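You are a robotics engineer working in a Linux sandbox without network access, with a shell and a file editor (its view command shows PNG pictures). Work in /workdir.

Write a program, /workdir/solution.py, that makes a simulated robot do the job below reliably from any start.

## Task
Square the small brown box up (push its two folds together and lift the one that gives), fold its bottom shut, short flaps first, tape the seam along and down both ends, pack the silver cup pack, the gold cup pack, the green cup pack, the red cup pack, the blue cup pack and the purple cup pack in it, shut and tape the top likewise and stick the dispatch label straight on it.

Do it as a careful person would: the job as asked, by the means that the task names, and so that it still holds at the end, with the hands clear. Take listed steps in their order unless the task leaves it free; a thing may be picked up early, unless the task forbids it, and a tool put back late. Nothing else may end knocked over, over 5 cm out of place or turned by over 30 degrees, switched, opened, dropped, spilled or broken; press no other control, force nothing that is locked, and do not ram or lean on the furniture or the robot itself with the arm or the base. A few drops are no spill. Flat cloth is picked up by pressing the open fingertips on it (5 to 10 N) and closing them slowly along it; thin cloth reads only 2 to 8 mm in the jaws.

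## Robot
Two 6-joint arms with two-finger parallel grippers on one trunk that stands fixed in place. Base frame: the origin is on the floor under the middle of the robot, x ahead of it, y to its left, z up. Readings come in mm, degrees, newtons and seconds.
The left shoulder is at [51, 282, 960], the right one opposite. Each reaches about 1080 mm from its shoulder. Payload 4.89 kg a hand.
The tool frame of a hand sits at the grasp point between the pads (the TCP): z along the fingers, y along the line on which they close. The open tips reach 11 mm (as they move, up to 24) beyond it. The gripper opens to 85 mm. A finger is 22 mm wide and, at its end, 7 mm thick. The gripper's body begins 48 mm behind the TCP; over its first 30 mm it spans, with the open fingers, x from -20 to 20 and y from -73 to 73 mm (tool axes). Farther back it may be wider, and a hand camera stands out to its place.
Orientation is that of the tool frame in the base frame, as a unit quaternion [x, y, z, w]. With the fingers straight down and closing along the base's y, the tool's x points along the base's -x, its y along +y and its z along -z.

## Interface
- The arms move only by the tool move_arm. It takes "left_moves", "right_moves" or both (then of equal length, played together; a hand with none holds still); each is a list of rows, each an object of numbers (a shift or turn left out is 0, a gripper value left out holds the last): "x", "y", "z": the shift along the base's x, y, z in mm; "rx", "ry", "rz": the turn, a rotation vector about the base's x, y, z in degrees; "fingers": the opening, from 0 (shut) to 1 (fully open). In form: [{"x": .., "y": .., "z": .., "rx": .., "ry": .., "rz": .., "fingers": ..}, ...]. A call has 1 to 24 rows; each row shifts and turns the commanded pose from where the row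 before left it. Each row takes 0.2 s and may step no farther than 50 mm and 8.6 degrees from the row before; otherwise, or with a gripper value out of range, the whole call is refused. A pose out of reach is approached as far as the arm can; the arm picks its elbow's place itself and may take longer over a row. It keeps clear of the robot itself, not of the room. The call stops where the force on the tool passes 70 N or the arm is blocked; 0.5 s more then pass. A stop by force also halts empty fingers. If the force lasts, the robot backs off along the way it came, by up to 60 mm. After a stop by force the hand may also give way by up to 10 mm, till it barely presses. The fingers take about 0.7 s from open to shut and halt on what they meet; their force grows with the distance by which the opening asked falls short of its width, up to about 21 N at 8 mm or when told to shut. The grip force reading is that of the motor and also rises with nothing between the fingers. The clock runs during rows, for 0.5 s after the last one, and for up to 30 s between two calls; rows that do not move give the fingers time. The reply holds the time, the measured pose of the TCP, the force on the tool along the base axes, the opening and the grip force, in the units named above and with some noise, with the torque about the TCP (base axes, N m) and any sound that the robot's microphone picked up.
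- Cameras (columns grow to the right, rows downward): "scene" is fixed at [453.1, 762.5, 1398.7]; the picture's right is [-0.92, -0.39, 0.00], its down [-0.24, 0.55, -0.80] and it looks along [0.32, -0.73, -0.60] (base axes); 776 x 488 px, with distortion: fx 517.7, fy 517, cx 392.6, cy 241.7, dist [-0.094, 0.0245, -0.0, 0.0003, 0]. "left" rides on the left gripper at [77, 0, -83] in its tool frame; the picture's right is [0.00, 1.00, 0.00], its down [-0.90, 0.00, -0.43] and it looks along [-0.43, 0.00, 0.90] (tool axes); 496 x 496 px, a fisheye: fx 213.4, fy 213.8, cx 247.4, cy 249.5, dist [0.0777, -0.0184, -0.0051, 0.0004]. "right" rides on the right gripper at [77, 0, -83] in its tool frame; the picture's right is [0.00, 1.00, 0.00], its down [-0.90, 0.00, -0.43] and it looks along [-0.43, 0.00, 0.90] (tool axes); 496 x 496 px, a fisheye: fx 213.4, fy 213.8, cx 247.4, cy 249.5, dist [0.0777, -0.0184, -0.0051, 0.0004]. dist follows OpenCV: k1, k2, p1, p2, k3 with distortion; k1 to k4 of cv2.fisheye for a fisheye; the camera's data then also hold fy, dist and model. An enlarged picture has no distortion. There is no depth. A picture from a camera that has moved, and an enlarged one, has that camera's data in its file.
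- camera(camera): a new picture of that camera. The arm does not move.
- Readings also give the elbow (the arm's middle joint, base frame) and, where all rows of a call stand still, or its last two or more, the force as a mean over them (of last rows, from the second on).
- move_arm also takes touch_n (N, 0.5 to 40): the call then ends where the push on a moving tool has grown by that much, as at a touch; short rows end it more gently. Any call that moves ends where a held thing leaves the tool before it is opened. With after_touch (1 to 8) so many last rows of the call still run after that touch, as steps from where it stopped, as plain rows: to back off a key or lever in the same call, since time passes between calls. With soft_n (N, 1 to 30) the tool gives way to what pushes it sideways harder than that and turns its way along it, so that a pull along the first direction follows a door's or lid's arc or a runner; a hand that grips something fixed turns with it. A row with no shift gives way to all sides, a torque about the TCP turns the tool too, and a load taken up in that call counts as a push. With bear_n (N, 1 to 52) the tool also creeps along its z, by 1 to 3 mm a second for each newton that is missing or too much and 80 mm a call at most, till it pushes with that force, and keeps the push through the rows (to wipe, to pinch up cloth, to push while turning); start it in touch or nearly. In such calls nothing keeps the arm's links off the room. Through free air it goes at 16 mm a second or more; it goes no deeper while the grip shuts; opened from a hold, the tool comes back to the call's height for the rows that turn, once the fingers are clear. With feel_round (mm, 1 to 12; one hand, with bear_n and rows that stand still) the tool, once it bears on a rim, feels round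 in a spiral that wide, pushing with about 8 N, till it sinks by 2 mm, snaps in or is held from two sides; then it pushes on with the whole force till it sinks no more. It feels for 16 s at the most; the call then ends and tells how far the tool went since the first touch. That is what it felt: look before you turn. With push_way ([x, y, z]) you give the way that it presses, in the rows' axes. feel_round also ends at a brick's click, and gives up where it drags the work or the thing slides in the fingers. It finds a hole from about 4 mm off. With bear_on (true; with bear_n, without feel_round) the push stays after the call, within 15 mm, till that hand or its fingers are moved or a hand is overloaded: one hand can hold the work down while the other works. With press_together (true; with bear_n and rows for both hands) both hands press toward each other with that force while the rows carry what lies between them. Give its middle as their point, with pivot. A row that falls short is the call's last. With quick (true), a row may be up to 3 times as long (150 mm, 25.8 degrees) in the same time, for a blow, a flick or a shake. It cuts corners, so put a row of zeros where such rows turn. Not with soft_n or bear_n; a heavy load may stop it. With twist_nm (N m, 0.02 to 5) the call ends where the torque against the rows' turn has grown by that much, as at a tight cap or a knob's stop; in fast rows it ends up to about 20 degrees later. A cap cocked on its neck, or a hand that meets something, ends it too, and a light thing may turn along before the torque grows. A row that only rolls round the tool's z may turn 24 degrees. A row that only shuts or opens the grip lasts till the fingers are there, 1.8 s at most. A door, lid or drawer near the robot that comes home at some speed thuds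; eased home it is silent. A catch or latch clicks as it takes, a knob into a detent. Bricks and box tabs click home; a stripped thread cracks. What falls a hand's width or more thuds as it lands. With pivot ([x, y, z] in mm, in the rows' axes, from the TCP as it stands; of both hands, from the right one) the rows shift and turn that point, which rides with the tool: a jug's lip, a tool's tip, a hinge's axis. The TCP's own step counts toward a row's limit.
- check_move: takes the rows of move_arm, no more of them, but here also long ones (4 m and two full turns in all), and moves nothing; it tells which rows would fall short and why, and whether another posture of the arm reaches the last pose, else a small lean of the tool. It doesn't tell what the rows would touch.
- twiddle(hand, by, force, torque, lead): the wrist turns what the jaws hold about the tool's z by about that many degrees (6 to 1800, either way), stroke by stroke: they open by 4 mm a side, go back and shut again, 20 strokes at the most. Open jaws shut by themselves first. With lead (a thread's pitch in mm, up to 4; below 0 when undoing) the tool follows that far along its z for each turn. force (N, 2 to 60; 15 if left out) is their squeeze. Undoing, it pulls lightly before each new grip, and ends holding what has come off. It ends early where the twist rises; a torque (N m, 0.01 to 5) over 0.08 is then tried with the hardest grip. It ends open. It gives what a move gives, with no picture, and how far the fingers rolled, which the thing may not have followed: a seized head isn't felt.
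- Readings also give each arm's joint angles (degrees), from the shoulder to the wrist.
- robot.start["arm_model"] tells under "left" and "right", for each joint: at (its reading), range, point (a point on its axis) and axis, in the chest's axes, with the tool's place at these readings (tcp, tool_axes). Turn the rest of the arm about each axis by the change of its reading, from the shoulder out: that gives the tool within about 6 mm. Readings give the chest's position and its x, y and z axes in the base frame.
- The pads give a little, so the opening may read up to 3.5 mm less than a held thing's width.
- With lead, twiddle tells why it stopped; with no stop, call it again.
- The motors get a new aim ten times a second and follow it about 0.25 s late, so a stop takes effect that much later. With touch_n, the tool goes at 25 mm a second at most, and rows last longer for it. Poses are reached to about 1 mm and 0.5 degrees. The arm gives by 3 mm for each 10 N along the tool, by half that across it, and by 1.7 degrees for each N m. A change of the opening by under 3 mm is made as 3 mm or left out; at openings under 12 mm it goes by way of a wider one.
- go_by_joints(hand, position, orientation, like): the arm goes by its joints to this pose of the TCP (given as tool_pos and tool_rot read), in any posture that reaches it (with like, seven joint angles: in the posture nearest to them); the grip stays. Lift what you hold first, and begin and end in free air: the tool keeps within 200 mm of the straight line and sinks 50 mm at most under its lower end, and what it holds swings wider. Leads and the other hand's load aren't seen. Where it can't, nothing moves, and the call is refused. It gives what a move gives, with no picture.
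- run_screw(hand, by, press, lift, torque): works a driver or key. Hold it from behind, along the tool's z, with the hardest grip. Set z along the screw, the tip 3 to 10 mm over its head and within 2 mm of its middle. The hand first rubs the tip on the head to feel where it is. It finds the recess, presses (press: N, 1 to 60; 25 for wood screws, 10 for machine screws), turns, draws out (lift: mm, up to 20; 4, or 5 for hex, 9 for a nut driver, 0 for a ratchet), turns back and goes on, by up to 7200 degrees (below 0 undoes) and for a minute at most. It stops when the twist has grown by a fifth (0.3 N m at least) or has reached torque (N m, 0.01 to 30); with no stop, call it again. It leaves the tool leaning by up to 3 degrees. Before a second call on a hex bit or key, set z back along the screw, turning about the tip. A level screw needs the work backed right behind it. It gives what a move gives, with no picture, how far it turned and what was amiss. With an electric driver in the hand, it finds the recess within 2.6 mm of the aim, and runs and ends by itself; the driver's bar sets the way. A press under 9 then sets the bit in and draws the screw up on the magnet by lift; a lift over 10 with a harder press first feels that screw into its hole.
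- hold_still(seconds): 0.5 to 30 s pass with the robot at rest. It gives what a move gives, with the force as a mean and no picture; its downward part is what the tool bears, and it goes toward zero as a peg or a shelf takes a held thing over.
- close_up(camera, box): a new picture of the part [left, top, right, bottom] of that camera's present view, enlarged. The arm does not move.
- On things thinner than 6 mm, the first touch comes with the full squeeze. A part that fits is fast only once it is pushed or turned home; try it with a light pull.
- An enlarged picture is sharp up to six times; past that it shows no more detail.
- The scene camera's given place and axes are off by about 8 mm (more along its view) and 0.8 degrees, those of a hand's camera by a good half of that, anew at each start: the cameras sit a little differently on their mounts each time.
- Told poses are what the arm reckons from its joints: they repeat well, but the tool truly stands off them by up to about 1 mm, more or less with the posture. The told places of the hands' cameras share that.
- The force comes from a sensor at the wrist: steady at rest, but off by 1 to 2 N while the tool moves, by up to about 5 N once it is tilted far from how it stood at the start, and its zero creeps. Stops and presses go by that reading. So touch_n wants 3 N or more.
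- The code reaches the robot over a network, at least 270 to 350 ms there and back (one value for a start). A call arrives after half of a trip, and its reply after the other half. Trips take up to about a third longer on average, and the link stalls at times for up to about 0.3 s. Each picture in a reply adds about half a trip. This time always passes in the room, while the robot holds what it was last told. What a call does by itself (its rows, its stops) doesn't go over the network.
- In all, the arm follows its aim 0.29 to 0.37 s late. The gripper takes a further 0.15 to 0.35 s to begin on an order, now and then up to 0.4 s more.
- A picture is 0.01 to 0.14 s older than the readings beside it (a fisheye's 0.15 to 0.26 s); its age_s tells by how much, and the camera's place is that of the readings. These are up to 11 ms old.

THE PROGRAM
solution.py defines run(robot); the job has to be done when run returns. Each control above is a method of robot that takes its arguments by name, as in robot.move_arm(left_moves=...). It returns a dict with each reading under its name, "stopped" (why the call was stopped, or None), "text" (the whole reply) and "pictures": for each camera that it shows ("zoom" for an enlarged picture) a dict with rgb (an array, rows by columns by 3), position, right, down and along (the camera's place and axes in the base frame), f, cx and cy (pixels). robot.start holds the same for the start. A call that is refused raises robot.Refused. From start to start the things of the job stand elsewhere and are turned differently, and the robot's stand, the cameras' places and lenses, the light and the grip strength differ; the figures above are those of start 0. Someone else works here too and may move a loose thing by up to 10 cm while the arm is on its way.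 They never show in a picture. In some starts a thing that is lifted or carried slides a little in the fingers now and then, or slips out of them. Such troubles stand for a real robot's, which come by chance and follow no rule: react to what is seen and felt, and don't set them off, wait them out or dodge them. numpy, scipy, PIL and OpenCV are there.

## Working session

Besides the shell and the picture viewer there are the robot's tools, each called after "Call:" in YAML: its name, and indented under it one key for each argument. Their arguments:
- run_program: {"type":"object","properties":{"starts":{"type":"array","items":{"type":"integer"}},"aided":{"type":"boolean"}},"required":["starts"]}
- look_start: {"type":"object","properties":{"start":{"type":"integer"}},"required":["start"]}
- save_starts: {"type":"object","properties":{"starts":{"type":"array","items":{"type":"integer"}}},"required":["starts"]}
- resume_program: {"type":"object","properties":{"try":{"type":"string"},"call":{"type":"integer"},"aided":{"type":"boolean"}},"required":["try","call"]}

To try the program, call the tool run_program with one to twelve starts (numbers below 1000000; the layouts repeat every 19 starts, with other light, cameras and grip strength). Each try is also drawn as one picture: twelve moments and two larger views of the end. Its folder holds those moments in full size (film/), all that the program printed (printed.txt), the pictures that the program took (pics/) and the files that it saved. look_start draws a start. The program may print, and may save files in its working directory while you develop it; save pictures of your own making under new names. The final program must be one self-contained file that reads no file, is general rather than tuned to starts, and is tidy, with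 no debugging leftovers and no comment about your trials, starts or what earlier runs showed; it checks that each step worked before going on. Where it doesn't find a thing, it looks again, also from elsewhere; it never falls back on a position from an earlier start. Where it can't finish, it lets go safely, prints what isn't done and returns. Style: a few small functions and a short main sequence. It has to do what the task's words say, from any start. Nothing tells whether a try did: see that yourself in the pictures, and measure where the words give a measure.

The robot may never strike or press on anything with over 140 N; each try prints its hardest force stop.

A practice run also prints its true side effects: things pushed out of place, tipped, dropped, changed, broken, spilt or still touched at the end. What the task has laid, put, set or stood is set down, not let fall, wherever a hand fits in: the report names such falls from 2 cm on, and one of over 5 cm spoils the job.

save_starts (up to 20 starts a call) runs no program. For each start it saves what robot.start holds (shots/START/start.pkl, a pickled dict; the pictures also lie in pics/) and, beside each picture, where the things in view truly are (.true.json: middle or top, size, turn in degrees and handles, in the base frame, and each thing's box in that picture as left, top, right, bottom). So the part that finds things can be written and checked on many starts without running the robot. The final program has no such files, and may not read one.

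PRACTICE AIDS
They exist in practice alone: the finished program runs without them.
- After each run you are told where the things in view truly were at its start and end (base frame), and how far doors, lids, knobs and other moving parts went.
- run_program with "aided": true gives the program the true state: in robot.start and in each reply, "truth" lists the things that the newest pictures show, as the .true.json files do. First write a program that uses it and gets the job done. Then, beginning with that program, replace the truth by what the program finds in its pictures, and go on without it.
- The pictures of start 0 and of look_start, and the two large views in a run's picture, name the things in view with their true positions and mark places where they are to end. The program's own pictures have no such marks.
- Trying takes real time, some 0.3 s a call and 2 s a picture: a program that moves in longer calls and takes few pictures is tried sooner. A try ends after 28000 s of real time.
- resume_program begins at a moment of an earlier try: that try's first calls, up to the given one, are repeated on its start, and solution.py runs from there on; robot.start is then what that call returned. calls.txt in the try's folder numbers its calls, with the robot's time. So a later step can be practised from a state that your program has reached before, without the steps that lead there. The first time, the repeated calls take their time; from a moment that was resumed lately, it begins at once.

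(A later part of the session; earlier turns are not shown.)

```bash
cd /workdir/dev; sed -n 1,400p d_steps.py
```

```text
# ---------------------------------------------------------------- squaring the box

UPSIDE_DOWN, UPRIGHT = TABLE + FLAP + WALL + 1, TABLE + WALL + 2


def slide_route(flat, things):
    """The way for the flat box to where both hands reach its folds, clear of the other things."""
    def room(place):
        return min(25, place.gap(222, 143, things))

    def crowding(route):
        return sum((25 - room(a.toward(b, s))) ** 2 for a, b in zip(route, route[1:]) for s in np.linspace(0, 1, 8))

    goal = max((Place(715, y, TABLE, 90) for y in range(130, 291, 5)),
               key=lambda g: min(room(g), Place(*g.at(23), 90).gap(273, 35, things)) - abs(g.origin[1] - 200) / 50)
    return min(([flat, Place(*flat.at(aside), flat.yaw), goal] for aside in (0, 15, 30, -15)), key=crowding)


def on_flat_box(flat, height):
    poses = {}
    for side, u, camera in (("left", 120, 0), ("right", -120, 180)):
        point = flat.at(u, 0, height)
        poses[side] = tip_on(point, UP, reaching(side, point, flat.yaw + camera), 0.5)
    return poses


def slide_flat_box(arms, bench):
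    """Presses on the flat box with both hands and slides it till it lies well for squaring."""
    for _ in range(5):
        flat = find_flat_box(arms)
        truth(arms, "box")  # dev
        route = slide_route(flat, bench.things())
        if flat.near(route[-1], 10, 3):
            return flat
        arms.both(on_flat_box(flat, 170), on_flat_box(flat, 70))
        still = locate(arms.views(*HANDS), [FLAT_BOX], "brown", flat, (30, 30), 5, 0.35)
        if still and still.near(flat, 8, 2):
            log("   route", *[vec(*p.origin[:2], p.yaw) for p in route], round(route[-1].gap(222, 143, bench.things())))  # dev
            arms.both(on_flat_box(flat, 20))
            arms.both(on_flat_box(flat, 0), step=6)
            note(arms, "pressed")  # dev
            arms.both(*[on_flat_box(place, 0) for place in route[1:]], step=8, swing=2)
            arms.both(on_flat_box(route[-1], 60), step=20)
        arms.home(*HANDS)
    raise Trouble("the flat box does not slide")


def squaring_poses(flat, angle):
    """The left hand backs the left fold, the right one lifts the right fold till the short walls stand at the angle."""
    squeeze = np.interp(angle, [8, 32], [1, 0])
    drift = -110 * np.interp(angle, [30, 120], [0, 1])
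    lean = np.interp(angle, [45, 118], [0, 44])
    height = 2 + 22 * sin(lean)
    overhang = max(0, height - CARD) * np.tan(np.radians(max(0, angle - 90)))
    left = flat.at(220 - 9 * squeeze + CARD * sin(angle) + overhang + drift, 0, height)
    right = flat.at(-218 + 8 * squeeze + 180 * (1 - cos(angle)) - CARD * sin(angle) + 8 * min(0, cos(angle)) + drift,
                    0, max(2, 180 * sin(angle) - 4.3))
    return {"left": tip_at(left, flat.hand(0, 0, lean), 0.5, -11),
            "right": tip_at(right, flat.hand(180, 180, np.interp(angle, [70, 118], [0, 15])), 0.5, -11)}


def lift_fold(arms, flat):
    """Pushes the folds together and lifts the right one, well past square, so that the box stays open."""
    def beside(distance, height=2):
        return {h: tip_at(flat.at(s * distance, 0, height), flat.hand(90 - 90 * s), 0.5) for h, s in zip(HANDS, (1, -1))}

    arms.both(beside(237, 170), beside(237, 30))
    arms.both(beside(237), step=12)
    arms.both(beside(221.5), step=2)
    arms.rest()
    note(arms, "squeezed")  # dev
    arms.both(*[squaring_poses(flat, a) for a in (4, 6, 8, 12, 16, 20, 24, 28, 32)], step=4, swing=4)
    arms.both(*[squaring_poses(flat, a) for a in (*range(36, 91, 6), 97, 104, 111, 118)], step=8, swing=4)
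    arms.rest(4)
    note(arms, "over")  # dev
    arms.move(step=12, right=[tip_at(flat.at(-325.5 + 180 * (1 - cos(a)) - CARD * sin(a), 0, 180 * sin(a) - 4.3),
                                     flat.hand(180), 0.5, -11) for a in range(105, 44, -10)])
    arms.move(left=[shifted(arms.aim["left"], 20 * flat.u + 100 * UP)],
              right=[shifted(arms.aim["right"], -15 * flat.u + 70 * UP)])
    return Place(*flat.at(-17.5), flat.yaw)


def square_up(arms, bench):
    for _ in range(3):
        bench.box, bench.wall_angle = find_box(arms, lying_shape, lift_fold(arms, slide_flat_box(arms, bench)), 55)
        if bench.box and bench.wall_angle > 30:
            return
    raise Trouble("the box does not open")


def flap_grips(rim, R, wall_angle=90, out=0, opening=0.0):
    """Both hands on the short bottom flaps of a box that lies along y, and is then turned by R about its rim's middle."""
    across = vec(0, -cos(wall_angle), sin(wall_angle))
    grips = {}
    for side, sign, dip in (("left", 1, 28), ("right", -1, 12)):
        tool = axes(X * cos(dip) - across * sin(dip), -across)
        point = vec(-78, sign * (HALF_LONG + CARD / 2), 0) + 15 * across - out * tool[:, 2]
        grips[side] = rim + R @ point, R @ tool, opening
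    return grips


def tip_up(arms, lying, wall_angle, goal):
    """Takes the lying box by its short bottom flaps, works its corners square and stands it bottom up at the goal."""
    def on_table(angle, lift=0, **how):
        rim = vec(-47, -HALF_WIDE * cos(angle), CARD + HALF_WIDE * sin(angle) + lift)
        return flap_grips(lying.origin + R0 @ rim, R0, angle, **how)

    def tipped(pitch, angle=90, lift=10):
        rim = start + (goal.origin - start) * pitch / 90
        rim[2] = TABLE + 93.6 * cos(pitch) + 188 * sin(pitch) + lift
        yaw = np.interp(pitch, [0, 30, 90], [lying.yaw, 90, goal.yaw])
        return flap_grips(rim, turn(UP, yaw - 90) @ turn(Y, pitch), angle)

    R0 = turn(UP, lying.yaw - 90)
    start = lying.origin - 47 * R0[:, 0]
    before = on_table(wall_angle, out=70, opening=0.6)
    arms.both({h: (vec(*before[h][0][:2], 980), hand(180), 0.6) for h in HANDS}, before)
    arms.both(on_table(wall_angle, opening=0.6), step=15)
    arms.grip(0, *HANDS)
    note(arms, "flaps gripped")  # dev
    arms.both(*[on_table(a, 2) for a in np.linspace(wall_angle, 90, 4)[1:]], step=10)
    arms.both(*[tipped(p) for p in (0, 10, 20, 30)], step=20, swing=5)
    arms.both(*[tipped(30, a) for a in (105, 120, 135, 142)], step=10)
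    arms.rest(3)
    note(arms, "worked")  # dev
    arms.both(*[tipped(30, a) for a in (135, 120, 105, 90)], step=10)
    arms.both(*[tipped(p) for p in range(40, 91, 10)], step=20, swing=5)
    arms.both(tipped(90, lift=0.5), step=3)
    note(arms, "stood")  # dev
    arms.grip(0.5, *HANDS)
    arms.both({h: (arms.aim[h][0] + 55 * UP, goal.hand(90), 0.5) for h in HANDS})


def set_by_flaps(arms, box, goal, way):
    """Takes the open box by two upright flaps (the left hand's at the azimuth way), sets it at the goal and finds it."""
    def grips(share, lift, opening):
        at = box.toward(goal, share)
        out = heading(at.yaw + way) * ((HALF_LONG if way == 0 else HALF_WIDE) + CARD / 2)
        return {h: (at.at(z=75 + lift) + s * out, at.hand(way + 90), opening) for h, s in zip(HANDS, (1, -1))}

    arms.both(grips(0, 55, 0.6))
    arms.both(grips(0, 0, 0.6), step=15)
    arms.grip(0, *HANDS)
    note(arms, "regripped")  # dev
    arms.both(*[grips(s, 4, 0) for s in np.linspace(0, 1, 7)], step=12, swing=5)
    arms.both(grips(1, 0, 0), step=3)
    arms.grip(0.5, *HANDS)
    arms.both(grips(1, 50, 0.5))
    return find_standing_box(arms, goal, FLAP, "the box does not stand open where it was set")


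def stand_up(arms, bench):
    bench.look_at_cups(arms)
    goal = bench.room_for_box(705, 160, UPSIDE_DOWN, 70, 30)
    tip_up(arms, bench.box, bench.wall_angle, goal)
    box = find_standing_box(arms, goal, FLAP, "the box does not stand")
    bench.box = set_by_flaps(arms, box, bench.room_for_box(705, 150, UPSIDE_DOWN, 36, 18), 0)


# ---------------------------------------------------------------- folding the flaps

def on_flap(box, way, angle, R, opening, along=0, off=-2, lever=None):
    """Fingertips on the flap of the wall at azimuth way, folded by the angle. The lever shortens as it folds."""
    out = heading(box.yaw + way)
    normal = out * cos(angle) + UP * sin(angle)
    hinge = box.at(0, along, -4) + out * HALF_LONG if way in (0, 180) else box.at(along) + out * HALF_WIDE
    lever = lever or np.interp(angle, [0, 60, 90, 160], [78, 56, 52, 45])
    return tip_on(hinge + lever * (UP * cos(angle) - out * sin(angle)) + normal * (CARD + off), normal, R, opening)


def short_flaps(box, angle, off=-2):
    return {"left": on_flap(box, 0, angle, box.hand(0, 180, np.interp(angle, [0, 60], [10, 3])), 0.4, off=off),
            "right": on_flap(box, 180, angle, box.hand(180, 180, np.interp(angle, [100, 150], [20, 5])), 0.4, off=off)}


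def long_flaps(box, angle, off=-2):
    return {"left": on_flap(box, 90, angle, box.hand(90, 90, 30), 0.4, -25, off),
            "right": on_flap(box, -90, angle, box.hand(-90, -145, 18), 0.3, -20, off)}


def crease_short_flaps(arms, box, seconds, sides=HANDS):
    """Folds them on, far into the box, so that they spring back to level."""
    arms.both(*[short_flaps(box, a) for a in (120, 135, 150, 160)], step=8, sides=sides)
    arms.rest(seconds)
    note(arms, "creased")  # dev
    arms.both(*[short_flaps(box, a) for a in (145, 130, 110, 90, 70)], step=15, sides=sides)
    arms.rise(95, *sides)


def fold_long_flaps(arms, box, *sides):
    """Tells whether they went down; a short flap that has sprung up stops them."""
    outside = long_flaps(box, 0, 20)
    arms.both({h: raised(outside[h], 50) for h in sides}, outside, sides=sides)
    if arms.both(*[long_flaps(box, a) for a in (0, 15, 30)], step=5, touch=15, sides=sides):
        arms.both(outside, step=10, sides=sides)
        arms.rise(60, *sides)
        return False
    arms.both(*[long_flaps(box, a) for a in (45, 60, 75, 90)], long_flaps(box, 90, -10), step=7, sides=sides)
    arms.rest(2)
    note(arms, "long flaps down")  # dev
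    return True


def hold_seam(arms, box):
    """Changes to one finger of the right hand on each long flap, and finds the box shut."""
    def over(height, way=-135):
        return tip_at(box.at(38, 0, CARD + height), box.hand(way, way, 35), 1.0, 11)

    arms.both({h: raised(pose, 90) for h, pose in long_flaps(box, 90).items()}, step=15)
    arms.home("left")
    arms.move(right=[over(100), over(62)])
    arms.move(right=[over(28), over(6, -119)], step=8, swing=4)
    arms.move(right=[over(-10, -119)], step=3)
    note(arms, "seam held")  # dev
    return find_standing_box(arms, box, CARD, "the flaps do not lie shut", ["left"])


def fold_bottom(arms, bench):
    for seconds in (5, 12):
        box = bench.box
        outside = short_flaps(box, 0, 15)
        arms.both({h: raised(outside[h], 55) for h in HANDS}, outside)
        arms.both(*[short_flaps(box, a) for a in range(0, 106, 15)], step=8)
        crease_short_flaps(arms, box, seconds)
        if fold_long_flaps(arms, box, *HANDS):
            bench.box = hold_seam(arms, box)
            return
        bench.box = find_standing_box(arms, box, FLAP, "the box has given way")
    raise Trouble("the short flaps do not stay down")


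def fold_top(arms, bench):
    """The goods keep the near short flap from being creased, so the right hand holds it till a long flap covers it."""
    def flaps(angle, off=-2):
        R = box.hand(180, 180, np.interp(angle, [0, 100], [20, 50]))
        near = on_flap(box, 180, angle, R, 0.0, np.interp(angle, [0, 90], [0, -40]), off,
                       np.interp(angle, [0, 60, 100], [78, 52, 34]))
        return {**short_flaps(box, angle, off), "right": near}

    box = find_standing_box(arms, bench.box, FLAP, "the packed box does not stand open")
    box = set_by_flaps(arms, box, Place(705, 150, UPRIGHT, 36), 90)
    outside = flaps(0, 15)
    arms.both({h: raised(outside[h], 55) for h in HANDS}, outside)
    arms.both(*[flaps(a) for a in range(0, 106, 15)], step=8)
    arms.move(right=[flaps(105, -8)["right"]], step=3)
    crease_short_flaps(arms, box, 5, ["left"])
    require(fold_long_flaps(arms, box, "left"), "a short flap is in the way of the long ones")
    arms.move(right=[withdrawn(arms.aim["right"], 40), withdrawn(arms.aim["right"], 130)], step=20)
    require(fold_long_flaps(arms, box, "right"), "a short flap is in the way of the long ones")
    bench.box = hold_seam(arms, box)


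# ---------------------------------------------------------------- taping

LEG = 40
ROLLER, ROLL_RIM = vec(237, -34, 0), vec(143, 78, -24)
GRASP = (vec(50, 0, 3), axes(vec(cos(60), 0, -sin(60)), -X))


def gun_hand(origin, G, held=GRASP, opening=0.0):
    """The hand's pose for the gun with its handle's middle at origin and with axes G."""
    return origin + G @ held[0], G @ held[1], opening


def roller_at(box, held, u, z, slope, n=0):
    """The hand's pose for the gun upright over the seam, its handle rising by slope from the way it goes."""
    G = axes(box.n, -(box.u * cos(slope) + UP * sin(slope)))
    return gun_hand(box.at(u, n, z) - G @ ROLLER, G, held)


def gun_tipped(gun, held, angle, lift=0):
    """The hand's pose for the gun tipped up on the rim of its roll. Lifted level, it would swing down in the jaws."""
    G = turn(UP, np.interp(angle, [0, 72], [gun.yaw, 15])) @ turn(heading(-15), -angle)
    return gun_hand(gun.at(*ROLL_RIM[:2], max(0, 5 - 0.7 * angle) - 29 + lift) - G @ ROLL_RIM, G, held)


def slipped(slide, swing, aside=0, twist=0):
    return GRASP[0] + vec(slide, aside, 0), turn(Y, swing) @ turn(UP, twist) @ GRASP[1]


def handle_seat(arms):
    """How the left hand sits on the handle as its camera sees it (see slipped); NaN where it is far from the grasp."""
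    def model(view, seat):
        held = slipped(*seat)
        return [view.local(position + (HANDLE - held[0]) @ held[1] @ R.T)]

    views, (position, R, _) = arms.views("left"), arms.pose("left")
    seat, share = fit(views, model, (0, 0, 0, 0), (5, 5, 2, 2), "red", (60, 40, 30, 20, 12, 6, 3, 3))
    log("   seat", seat, round(share, 2), "grip", arms.reply["left_grip_force"], "true", true_seat(arms))  # dev
    return seat if share > 0.3 else seat * np.nan


def grasp_gun(arms):
    """Finds the gun, sees from close by that it still lies there, and grips its handle."""
    for _ in range(4):
        gun = find_gun(arms)
        grasp = gun_hand(gun.origin, gun.R, opening=1.0)
        arms.move(left=[raised(grasp, 110), raised(grasp, 70)])
        close = locate(arms.views("left"), [HANDLE, HUB], "red", gun, (30, 30), 10)
        truth(arms, "gun")  # dev
        if close and close.near(gun, 10, 4):
            grasp = gun_hand(close.origin, close.R, opening=1.0)
            arms.move(left=[raised(grasp, 25), grasp], step=12)
            arms.grip(0, "left")
            if abs(arms.width("left") - 22) < 4:
                return close
            arms.grip(1, "left")
        arms.rise(120, "left")
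    raise Trouble("the tape gun is not to be gripped")


def feel(arms, free, guess, force, give):
    """Tells how far beyond the guess the left hand has to go to push with the force; give is in mm per newton."""
    way = unit(guess[0] - free[0])
    arms.move(left=[free], step=6, swing=4)
    arms.rest()
    zero = arms.force("left")
    for farther in range(-3, 19, 3):
        arms.move(left=[shifted(guess, farther * way)], step=4)
        arms.rest()
        push = (zero - arms.force("left")) @ way
        log("   feel", round(farther, 1), round(push, 1))  # dev
        if push > 4:
            farther += give * (force - push)
            arms.move(left=[shifted(guess, farther * way)], step=4)
            return farther
    raise Trouble("the box is not where it was seen")


def roll_tape(arms, box, held):
    """Rolls the tape up the near end, along the seam and down the far end, and cuts it."""
    def at(*stop):
        return roller_at(box, held, *stop)

    def roll(*stops, step=6):
        arms.move(left=[at(*s) for s in stops], step=step, swing=4 if step < 20 else 5)
        note(arms, "roll %s" % (np.round(stops[-1], 1),), ["left"])  # dev

    arms.heard = []
    for force in (7.5, 10):
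        near = feel(arms, at(-158, -LEG, 110), at(-137, -LEG, 110), force, 1.4)
        roll((near - 137, -4, 110), (near - 143, 10, 110), (near - 140, 18, 110), step=4)
        if "rip" in arms.heard:
            break
        roll((-160, 18, 110))
    require("rip" in arms.heard, "the tape does not stick")
    top = 9 - feel(arms, at(-122, 21, 108), at(-122, 9, 108), 7.5, 0.7)
    roll((-100, top, 105))
    beside = tip_at(box.at(-10, -58, CARD), box.hand(-125, -125, 35), 0.0, 11)
    arms.move(right=[raised(arms.aim["right"], 35), raised(beside, 25)], step=12)
    arms.move(right=[raised(beside, -9)], step=4)
    roll((0, top, 80), (120, top, 42), step=12)
    roll((131, top, 38), (142, top, 36), (150, 2, 35), step=4)
    far = 135 - feel(arms, at(151, -14, 35), at(135, -14, 35), 7.5, 1.3)
    low = -LEG + (142 - far)  # the wall swings the roller down by as much as it pushes it out
    roll((far, low, 35))
    handle_seat(arms)  # dev
    arms.heard = []
    for harder in (0, 2, 4):
        roll((far - harder, low, 35), (far + 1 - harder, low, 50), step=3)
        if arms.heard[-1:] == ["snap"]:
            break
    require(arms.heard[-1:] == ["snap"], "the tape is not cut")


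def bring_gun(arms, box, gun):
    """Takes the gripped gun to the near end of the box. Tells how it is held there, or None if it has shifted much."""
    seat = handle_seat(arms)
    arms.move(left=[gun_tipped(gun, GRASP, angle) for angle in (7, 20, 38, 55, 72)], step=10, swing=4)
    note(arms, "tipped", ["left"])  # dev
    over = [roller_at(box, GRASP, *stop) for stop in ((-20, 70, 90, 230), (-100, 85, 100, 90), (-175, 80, 110))]
    for way in [gun_tipped(gun, GRASP, 72, 70), *over], [roller_at(box, GRASP, -175, -LEG, 110)]:
        arms.move(left=way, step=25, swing=5)
        slide, swing = (handle_seat(arms) - seat)[:2]
        if not (abs(slide) < 12 and abs(swing) < 6):
            return None
    return slipped(slide, swing)


def put_gun_back(arms, box, place, held):
    """From anywhere on its way over the box. The table sets the gun level again if it has swung in the jaws."""
    now = arms.aim["left"]
    end = np.sign((now[0] - box.origin) @ box.u)
    arms.move(left=[shifted(now, 35 * end * box.u + 5 * UP)], step=12)
    arms.move(left=[roller_at(box, held, 180 * end, 75, 90 - 20 * end)], step=15, swing=5)
    arms.move(left=[roller_at(box, held, 125 * end, 85, 92 - 8 * end, 100), roller_at(box, held, 0, 65, 90, 245),
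                    gun_tipped(place, held, 72, 70), gun_tipped(place, held, 72, 45)], step=25, swing=5)
    arms.move(left=[gun_tipped(place, held, angle) for angle in (72, 55, 38, 20, 7, 0)], step=5, swing=4)
    handle_seat(arms)  # dev
    arms.grip(1, "left")
    arms.move(left=[withdrawn(arms.aim["left"], 110)])


def tape_seam(arms, bench):
    """The right hand holds the flaps down meanwhile. A gun that shifts much in the jaws is laid down and taken anew."""
    place = None
    for _ in range(8):
        gun, held = grasp_gun(arms), None
```

```bash
cd /workdir/dev; sed -n 400,770p d_steps.py
```

```text
        gun, held = grasp_gun(arms), None
        place = place or gun
        try:
            held = bring_gun(arms, bench.box, gun)
            if held:
                roll_tape(arms, bench.box, held)
        finally:
            put_gun_back(arms, bench.box, place, held or GRASP)
        if held:
            bench.box = find_standing_box(arms, bench.box, CARD, "the tape does not hold the flaps")
            return
    raise Trouble("the tape gun slips in the jaws")


# ---------------------------------------------------------------- turning the box over

def quarter_turn(arms, box, goal, heights, offset):
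    """Clamps the long walls between the hands and rolls the box away by a quarter turn.

    heights tell how far it reaches below the middle of its walls, before and after; the hands are offset from there."""
    def clamp(share, gap=-5, lift=0):
        roll, at = 90 * share, box.toward(goal, share)
        middle = vec(*at.origin[:2], TABLE + heights[0] * cos(roll) + heights[1] * sin(roll) + lift)
        R = at.R @ turn(Y, roll)
        poses = {}
        for side, out in zip(HANDS, (at.n, -at.n)):
            tool = axes(R @ vec(cos(28), 0, -sin(28)) * cos(28) - out * sin(28), out)
            poses[side] = tip_on(middle + R @ offset + out * (HALF_WIDE + CARD + gap), out, tool, 0.5)
        return poses

    start = clamp(0, 25)
    arms.both({h: (vec(*start[h][0][:2], 1000), clamp(0.5)[h][1], 0.5) for h in HANDS}, start)
    arms.both(clamp(0), step=5)
    note(arms, "clamped")  # dev
    arms.both(clamp(0, lift=10), step=5)
    arms.both(*[clamp(s, lift=10) for s in np.linspace(0, 1, 10)[1:]], step=20, swing=5)
    note(arms, "rolled")  # dev
    arms.both(clamp(1, lift=-1), step=3)
    arms.both(clamp(1, 25, -1), step=8)


def turn_over(arms, bench):
    """From standing on its top flaps to standing on its taped bottom."""
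    bench.look_at_cups(arms)
    goal = bench.room_for_box(710, 130, UPRIGHT, 0, 32)
    on_end = Place(*bench.box.toward(goal, 0.5).origin, 0)
    quarter_turn(arms, bench.box, on_end, (WALL / 2 + FLAP + 1, HALF_LONG + CARD), vec(-10, 0, 20))
    truth(arms, "box", "scene")  # dev
    quarter_turn(arms, on_end, goal, (HALF_LONG + CARD, WALL / 2 + CARD), vec(-35, 0, 5))
    arms.both({h: (arms.aim[h][0] + 170 * UP, goal.hand(way, way, 28), 0.5) for h, way in zip(HANDS, (90, -90))})
    bench.box = find_standing_box(arms, goal, FLAP, "the box does not stand on its bottom")


# ---------------------------------------------------------------- packing

# Places (u, n, azimuth of the camera) that leave the far third of the box free for its short flap.
SLOTS = ((-16, 0, 360), (12, 51, 270), (12, -51, 90), (-83, 0, 360), (-55, 51, 270), (-55, -51, 90))
CUP_GRIP = CUP_HIGH - 14
OVER_FLAPS = UPRIGHT + FLAP + CUP_HIGH + 5
BESIDE_BOX = (vec(710, -70, OVER_FLAPS), hand(215, 215, 10), 0.9)
RIM_WAY = 260


def cup_grasp(foot, camera, lean, opening=0.9):
    return foot + CUP_GRIP * UP, hand(camera, camera, lean), opening


def over_flaps(pose):
    return within_reach("right", at_height(pose, OVER_FLAPS))


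def hand_room(bench, pose, lift=80):
    """The least room round the right hand, up to 15 mm; less also where it cannot be lifted from there."""
    position, R, opening = pose
    fingers = [block([-11, 0, 11], vec(-1, 1) * (42.5 * opening + out), [z]) for out, z in ((8, 17), (8, -10), (20, -32))]
    knuckles = block([-20, 20], np.linspace(-1, 1, 5) * (62 + 11 * opening), [-48, -78])
    wrist = [44 * heading(a) - back * UP for a in range(0, 360, 45) for back in (90, 130, 170)]
    points = position + np.vstack([*fingers, knuckles, wrist, block([60, 106], [-25, 25], [-76, -120])]) @ R.T
    return min(bench.room(points, bench.in_box(position)).min(), 3 * (points[:, 2].min() - bench.floor(position)),
               15 - 3 * overreach("right", raised(pose, lift)))


def free_way(bench, foot, liked):
    """The azimuth and lean of the hand that leave it most room at the pack, near the liked azimuth."""
    return max(((camera, lean) for camera in range(95, 326, 10) for lean in (10, 20)),
               key=lambda way: hand_room(bench, cup_grasp(foot, *way)) - abs(way[0] - liked) / 50 - way[1] / 5)


def grasp_cup(arms, colour, foot, way):
    """Goes down to the pack in stages, seeing that it is still there, and grips it. Tells whether it was."""
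    for height in (110, 50):
        arms.move(right=[within_reach("right", raised(cup_grasp(foot, *way), height))])
        expected, foot = foot, locate_cups(arms.views("right"), [colour], foot, (40, 40)).get(colour)
        truth(arms, colour)  # dev
        if foot is None or np.linalg.norm(foot - expected) > 10:
            return False
    arms.move(right=[cup_grasp((foot + expected) / 2, *way)], step=12)
    arms.grip((CUP_WIDE - 4) / 85, "right")
    arms.rest()
    note(arms, "cup, way %s" % (way,), ["right"])  # dev
    return True


def cup_sag(arms):
    """How far the pack has slid down in the fingers; None where they are empty."""
    view, foot = arms.views("right")[0], arms.pose("right")[0] - CUP_GRIP * UP
    score, sag = max((rim_shown(view, foot - sag * UP, 3), sag) for sag in range(0, 33, 4))
    log("   sag", sag, round(score, 2), "true", true_sag(arms))  # dev
    return sag if score > 0.55 else None


def low_way(bench, grasp, way, camera):
    """As low as the other things allow to a spot beside the box, where the hand turns to the camera's azimuth."""
    def poses(u, aside, height):
        start, end = grasp[0] + (height - CUP_GRIP) * UP, bench.box.at(u, -aside, TABLE - UPRIGHT + height)
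        return ([within_reach("right", cup_grasp(foot, *way, grasp[2])) for foot in np.linspace(start, end, 9)]
                + [cup_grasp(end, azimuth, way[1], grasp[2]) for azimuth in np.linspace(way[0], camera, 4)[1:]])

    def merit(spot):
        feet = np.array([pose[0] - CUP_GRIP * UP for pose in poses(*spot)])
        room = min(10, bench.room(feet).min() - CUP_WIDE / 2, *[hand_room(bench, pose, 0) for pose in poses(*spot)])
        return room - spot[2] / 15 - np.linalg.norm(np.subtract(spot[:2], (30, 150))) / 30

    best = max(product(range(-30, 91, 30), (155, 185, 215, 245), (20, 95)), key=merit)
    log("   low way", best, round(merit(best), 1))  # dev
    return [poses(*best)[i] for i in (0, 8, 9, 10, 11)]


def stow_cup(arms, route, place):
    """Carries the gripped pack along the route and into the box, and sets it down. Tells whether it stands there."""
    def carry(poses, step):
        return not arms.move(right=[opened(p, route[0][2]) for p in poses], step=step, lost=lambda: cup_sag(arms) is None)

    sag = cup_sag(arms) if carry(route[:1], 12) and carry(route[1:], 20) else None
    if sag is None:
        return False
    high = [raised(route[-1], 100), over_flaps(route[-1]), over_flaps(place), raised(place, 100), raised(place, 30)]
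    if not carry([within_reach("right", raised(pose, sag)) for pose in high], 45):
        return False
    arms.move(right=[opened(raised(place, -3), route[0][2])], step=3, touch=4)
    note(arms, "set", ["right"])  # dev
    arms.grip(place[2], "right")
    arms.rest()
    arms.move(right=[raised(place, 50)], step=25)
    stands = rim_shown(arms.views("right")[0], place[0] - CUP_GRIP * UP, 8)
    log("   stands", round(stands, 2), true_sag(arms))  # dev
    return stands > 0.55


def pack_cup(arms, bench, colour):
    """Packs it into the first free slot that the hand reaches. Tells whether that worked."""
    def choice(u, n, camera):
        spot, way = bench.box.at(u, n, BOX_FLOOR - UPRIGHT), free_way(bench, foot, camera)
        place = cup_grasp(spot, bench.box.yaw + camera, way[1], (CUP_WIDE + 7) / 85)
        taken = any(np.linalg.norm(spot - other) < 30 for other in bench.packed.values())
        return (taken, overreach("right", at_height(place, OVER_FLAPS)) > 15), spot, way, place, camera

    foot = bench.cups.pop(colour)
    _, spot, way, place, camera = min((choice(*slot) for slot in SLOTS), key=lambda c: c[0])
    packed = grasp_cup(arms, colour, foot, way) and stow_cup(arms, low_way(bench, arms.aim["right"], way, camera), place)
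    arms.move(right=[within_reach("right", raised(arms.aim["right"], 40)), over_flaps(arms.aim["right"]), BESIDE_BOX])
    if packed:
        bench.packed[colour] = spot
    return packed


def look_down_on(arms, point):
    arms.move(right=[within_reach("right", (vec(point[0], point[1] - 77, OVER_FLAPS - 20), hand(95), 0.9))])
    return arms.views("right")


def find_strays(arms, bench, guesses, count):
    """Looks down on the likeliest of the guesses, till so many of them have proved to be packs."""
    for _ in range(count + 4):
        if guesses and len(bench.strays) < count:
            guess = max(guesses, key=lambda s: s.score)
            found = locate_strays(look_down_on(arms, guess.origin), bench, guess.origin, (25, 25))
            stray = max(found, key=lambda s: s.score)
            log("   stray", guess.origin, round(guess.score, 2), "->", stray.origin, stray.yaw, stray.lies, round(stray.score, 2))  # dev
            truth(arms, "cup pack")  # dev
            bench.strays += [stray] * bool(stray.score > 0.66)
            guesses = [other for other in guesses if not other.near(guess, 45, 360)]
    bench.strays.sort(key=lambda s: not bench.in_box(s.origin))


def take_stock(arms, bench):
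    """Sees which packs stand in their slots and on the table, and where the others have got to."""
    bench.box = find_standing_box(arms, bench.box, FLAP, "the box does not stand open", ["right"])
    inside = look_down_on(arms, bench.box.origin)
    bench.packed = {colour: foot for colour, foot in bench.packed.items() if rim_shown(inside[0], foot, 10) > 0.6}
    bench.cups, bench.strays, missing = {}, [], [colour for colour in CUP_TINTS if colour not in bench.packed]
    if missing:
        beside = list(look_from(arms, "right", CUP_LOOKS))
        bench.cups = locate_cups(beside, missing)
        arms.move(right=[BESIDE_BOX])
    log("   stock", list(bench.packed), list(bench.cups)); truth(arms, "cup pack")  # dev
    if len(bench.cups) < len(missing):
        guesses = (locate_strays(inside, bench, bench.box.origin, (110, 70))
                   + locate_strays(beside, bench, vec(790, -125, TABLE), (200, 195)))
        find_strays(arms, bench, guesses, len(missing) - len(bench.cups))
        require(bench.cups or bench.strays, "a cup pack is not to be seen")
    arms.move(right=[BESIDE_BOX])


def stray_grasp(middle, camera, lean, roll, width):
    return middle + 4 * UP, hand(camera, camera, lean) @ turn(X, roll), min(1, (width + 14) / 85)


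def way_down(bench, grasp):
    """From over the flaps to just over the grasp; into the box, upright through its middle."""
    entry = within_reach("right", raised(grasp, 110))
    if bench.in_box(grasp[0]):
        entry = bench.box.at(z=50), axes(-UP, grasp[1][:, 0]), grasp[2]
    return [over_flaps(entry), entry, raised(grasp, 55)]


def stray_way(bench, stray):
    """The values for stray_grasp that leave the hand most room. A pack that lies may be taken by its ends too."""
    def merit(way):
        return hand_room(bench, stray_grasp(stray.origin, *way), 55) - (abs(way[1]) + abs(way[2]) + way[3]) / 10

    ways = []
    for angle, lean in product(range(0, 360, 90 if stray.lies else 15), range(-25, 26, 5)):
        by_ends = stray.lies and angle % 180
        rolls = (0,) if not stray.lies else (-8, 0, 8) if by_ends else range(-15, 16, 5)
        ways += [((stray.yaw + angle - 75) % 360 + 75, lean, roll, CUP_HIGH if by_ends else CUP_WIDE) for roll in rolls]
    return max((way for way in ways if way[0] <= 350), key=merit)


def grip_stray(arms, grasp, width):
    arms.move(right=[grasp], step=5, touch=8)
    arms.grip((width - 5) / 85, "right")
    arms.rest()
    note(arms, "stray gripped, force %s" % arms.reply["right_grip_force"], ["right"])  # dev


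def set_down(arms, pose):
    arms.move(right=[opened(raised(pose, 15), arms.aim["right"][2])], step=20)
    arms.move(right=[opened(raised(pose, -8), arms.aim["right"][2])], step=3, touch=4)
    arms.grip(pose[2], "right")
    arms.rest()
    arms.move(right=[withdrawn(arms.aim["right"], 70)], step=20)


def clear_stray(arms, bench, stray):
    """Puts it on a free part of the table, and gives it there; one that lies, with its rim toward RIM_WAY."""
    def merit(goal):
        room = hand_room(bench, stray_grasp(goal.origin, camera, *way[1:])) + min(50, bench.room(goal.origin))
        return room - np.linalg.norm(goal.origin[:2] - (720, -170)) / 10

    way = stray_way(bench, stray)
    grasp = stray_grasp(stray.origin, *way)
    log("   way", way, round(hand_room(bench, grasp, 55), 1))  # dev
    require(hand_room(bench, grasp, 55) > -7, "the hand has no room at a fallen cup pack")
    camera = (way[0] - stray.yaw + RIM_WAY - 75) % 360 + 75 if stray.lies else 180
    spots = product(range(660, 841, 20), range(-260, -79, 20))
    goal = max((Stray(x, y, TABLE, RIM_WAY, stray.lies) for x, y in spots), key=merit)
    there = stray_grasp(goal.origin, camera, *way[1:])
    halfway = at_height(stray_grasp(goal.origin, (way[0] + camera) / 2, 0, 0, way[3]), OVER_FLAPS - 40)
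    down = way_down(bench, grasp)
    arms.move(right=down[:2])
    require(not arms.move(right=down[2:], step=5, swing=3, touch=10), "the way to a fallen cup pack is barred")
    grip_stray(arms, grasp, way[3])
    out = [*down[::-1], halfway, raised(there, 100)]
    arms.move(right=[opened(pose, arms.aim["right"][2]) for pose in out], step=25)
    set_down(arms, there)
    return goal


def tip_stray(arms, stray):
    """Turns the pack by a quarter, so that one with its rim toward RIM_WAY comes to stand."""
    def leaning(middle, lean, opening=0.9):
        return middle, hand(RIM_WAY - 180, RIM_WAY, lean), opening

    grasp, after = leaning(stray.origin, 55), Stray(*stray.origin[:2], TABLE, 0, not stray.lies)
    arms.move(right=[at_height(arms.aim["right"], TABLE + 160), (stray.origin + 130 * UP, hand(200), 0.9),
                     leaning(stray.origin + 130 * UP, 0), raised(grasp, 80), raised(grasp, 45)])
    grip_stray(arms, grasp, CUP_WIDE)
    arms.move(right=[leaning(stray.origin + 30 * UP, lean, arms.aim["right"][2]) for lean in (55, -35)], step=12)
    set_down(arms, leaning(after.origin, -35))


def pack(arms, bench):
    """Packs that have fallen are taken out of the box at once, and stood up when the others are out of the way."""
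    arms.move(left=[GUN_LOOKS[0]], right=[BESIDE_BOX])
    for _ in range(24):
        if bench.strays and (bench.in_box(bench.strays[0].origin) or not bench.cups):
            stray = clear_stray(arms, bench, bench.strays.pop(0))
            if not bench.cups:
                tip_stray(arms, stray)
        elif bench.cups and pack_cup(arms, bench, min(bench.cups, key=list(CUP_TINTS).index)) and bench.cups:
            continue
        take_stock(arms, bench)
        if len(bench.packed) == len(CUP_TINTS):
            return
    raise Trouble("the cup packs do not all get into the box")


# ---------------------------------------------------------------- labelling

def pinch(place, skew, u, z, pitch, opening=0.0):
    """The fingers one above the other, their tips at (u, z), pointing along u but for the skew, and down by the pitch."""
    R = turn(place.n, pitch) @ axes(heading(place.yaw + skew), heading(place.yaw + skew - 90))
    return tip_at(place.at(u - 8 * sin(skew), 0, z), R, opening)


def take_label(arms):
    """By the end that stands out from the feeder, aslant where the arm does not reach it straight. Gives the skew."""
    label = find_label(arms)
    truth(arms, "label")  # dev
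    skew = next((s for s in (0, 10, 20) if np.linalg.norm(to_shoulder("right", pinch(label, s, -40, 4, 28))) < 805), 30)
    at = partial(pinch, label, skew)
    arms.move(right=[at(-120, 130, 35, 0.35), at(-80, 20, 28, 0.35)])
    arms.move(right=[at(-40, 2, 28, 0.35)], step=8)
    arms.grip(0, "right")
    note(arms, "label pinched %d" % skew, ["right"])  # dev
    arms.move(right=[at(-40, 12, 28), at(-45, 30, 28)], step=4)
    arms.move(right=[at(-100, 90, 28), at(-150, 160, 25)], step=15)
    return skew


def lay_label(arms, spot, at):
    """Lowers the drooping label till its far end sticks, and presses it on from end to end.

    Its glue clings to the right hand's finger too, so the left hand holds it down while that lets go."""
    def dab(u, z):
        return tip_at(spot.at(u, 0, z), spot.hand(0), 0.6)

    def press(*us):
        for u in us:
            arms.move(left=[at_height(arms.aim["left"], dab(u, 13)[0][2])], step=12)
            arms.move(left=[dab(u, 13), dab(u, -7)], step=6)
            arms.rest()
            note(arms, "dab")  # dev

    arms.move(right=[at(-25, 70, 20)], step=8)
    arms.move(right=[at(-27, 55, 20), at(-35, 39, 26), at(-39, 25, 32), at(-40, 18, 36)], step=3)
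    arms.move(left=[shifted(dab(40, 115), 90 * spot.n), dab(40, 65), dab(40, 25)])
    press(42, 18)
    arms.move(right=[at(-36, 24, 36)], step=3)
    arms.grip(0.18, "right")
    for u in (-42, -50, -60): arms.move(right=[at(u, 24 + (-36 - u) * 0.23, 36, 0.18)], step=3); note(arms, "pull")  # dev
    arms.move(right=[at(-75, 33, 36, 0.18)], step=3)
    note(arms, "pull")  # dev
    arms.move(right=[at(-150, 65, 30, 0.18)], step=20)
    press(-6, -28, -48)
    arms.home("right")
    arms.rise(120, "left")


def label_box(arms, bench):
    spot = Place(*bench.box.at(0, 40), bench.box.yaw)
    overlook = facing(spot.at(20, 130, 190), spot.origin, spot.yaw + 110)
    for _ in range(3):
        at = partial(pinch, spot, take_label(arms))
        arms.move(right=[at(-25, 105, 20)], left=[overlook], step=25, swing=5)
        view = arms.views("left")[0]
        hanging = view.pixels(view.local(level_grid(spot.at(5, 20, 83), (10, 10), 2)))
        log("   hanging", np.median(view.sample(view.channel("brown"), hanging))); truth(arms, "label")  # dev
        if np.median(view.sample(view.channel("brown"), hanging)) < -0.1:
            lay_label(arms, spot, at)
            break
    arms.move(left=[overlook])
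    stuck = locate(arms.views("left"), [LABEL], "white", Place(*spot.at(z=5), spot.yaw), (40, 40), 20)
    truth(arms, "label")  # dev
    box = find_standing_box(arms, bench.box, CARD, "the box is not shut")
    require(stuck and stuck.near(Place(*box.at(0, 40), box.yaw), 25, 5), "the label is not straight on the box")
```

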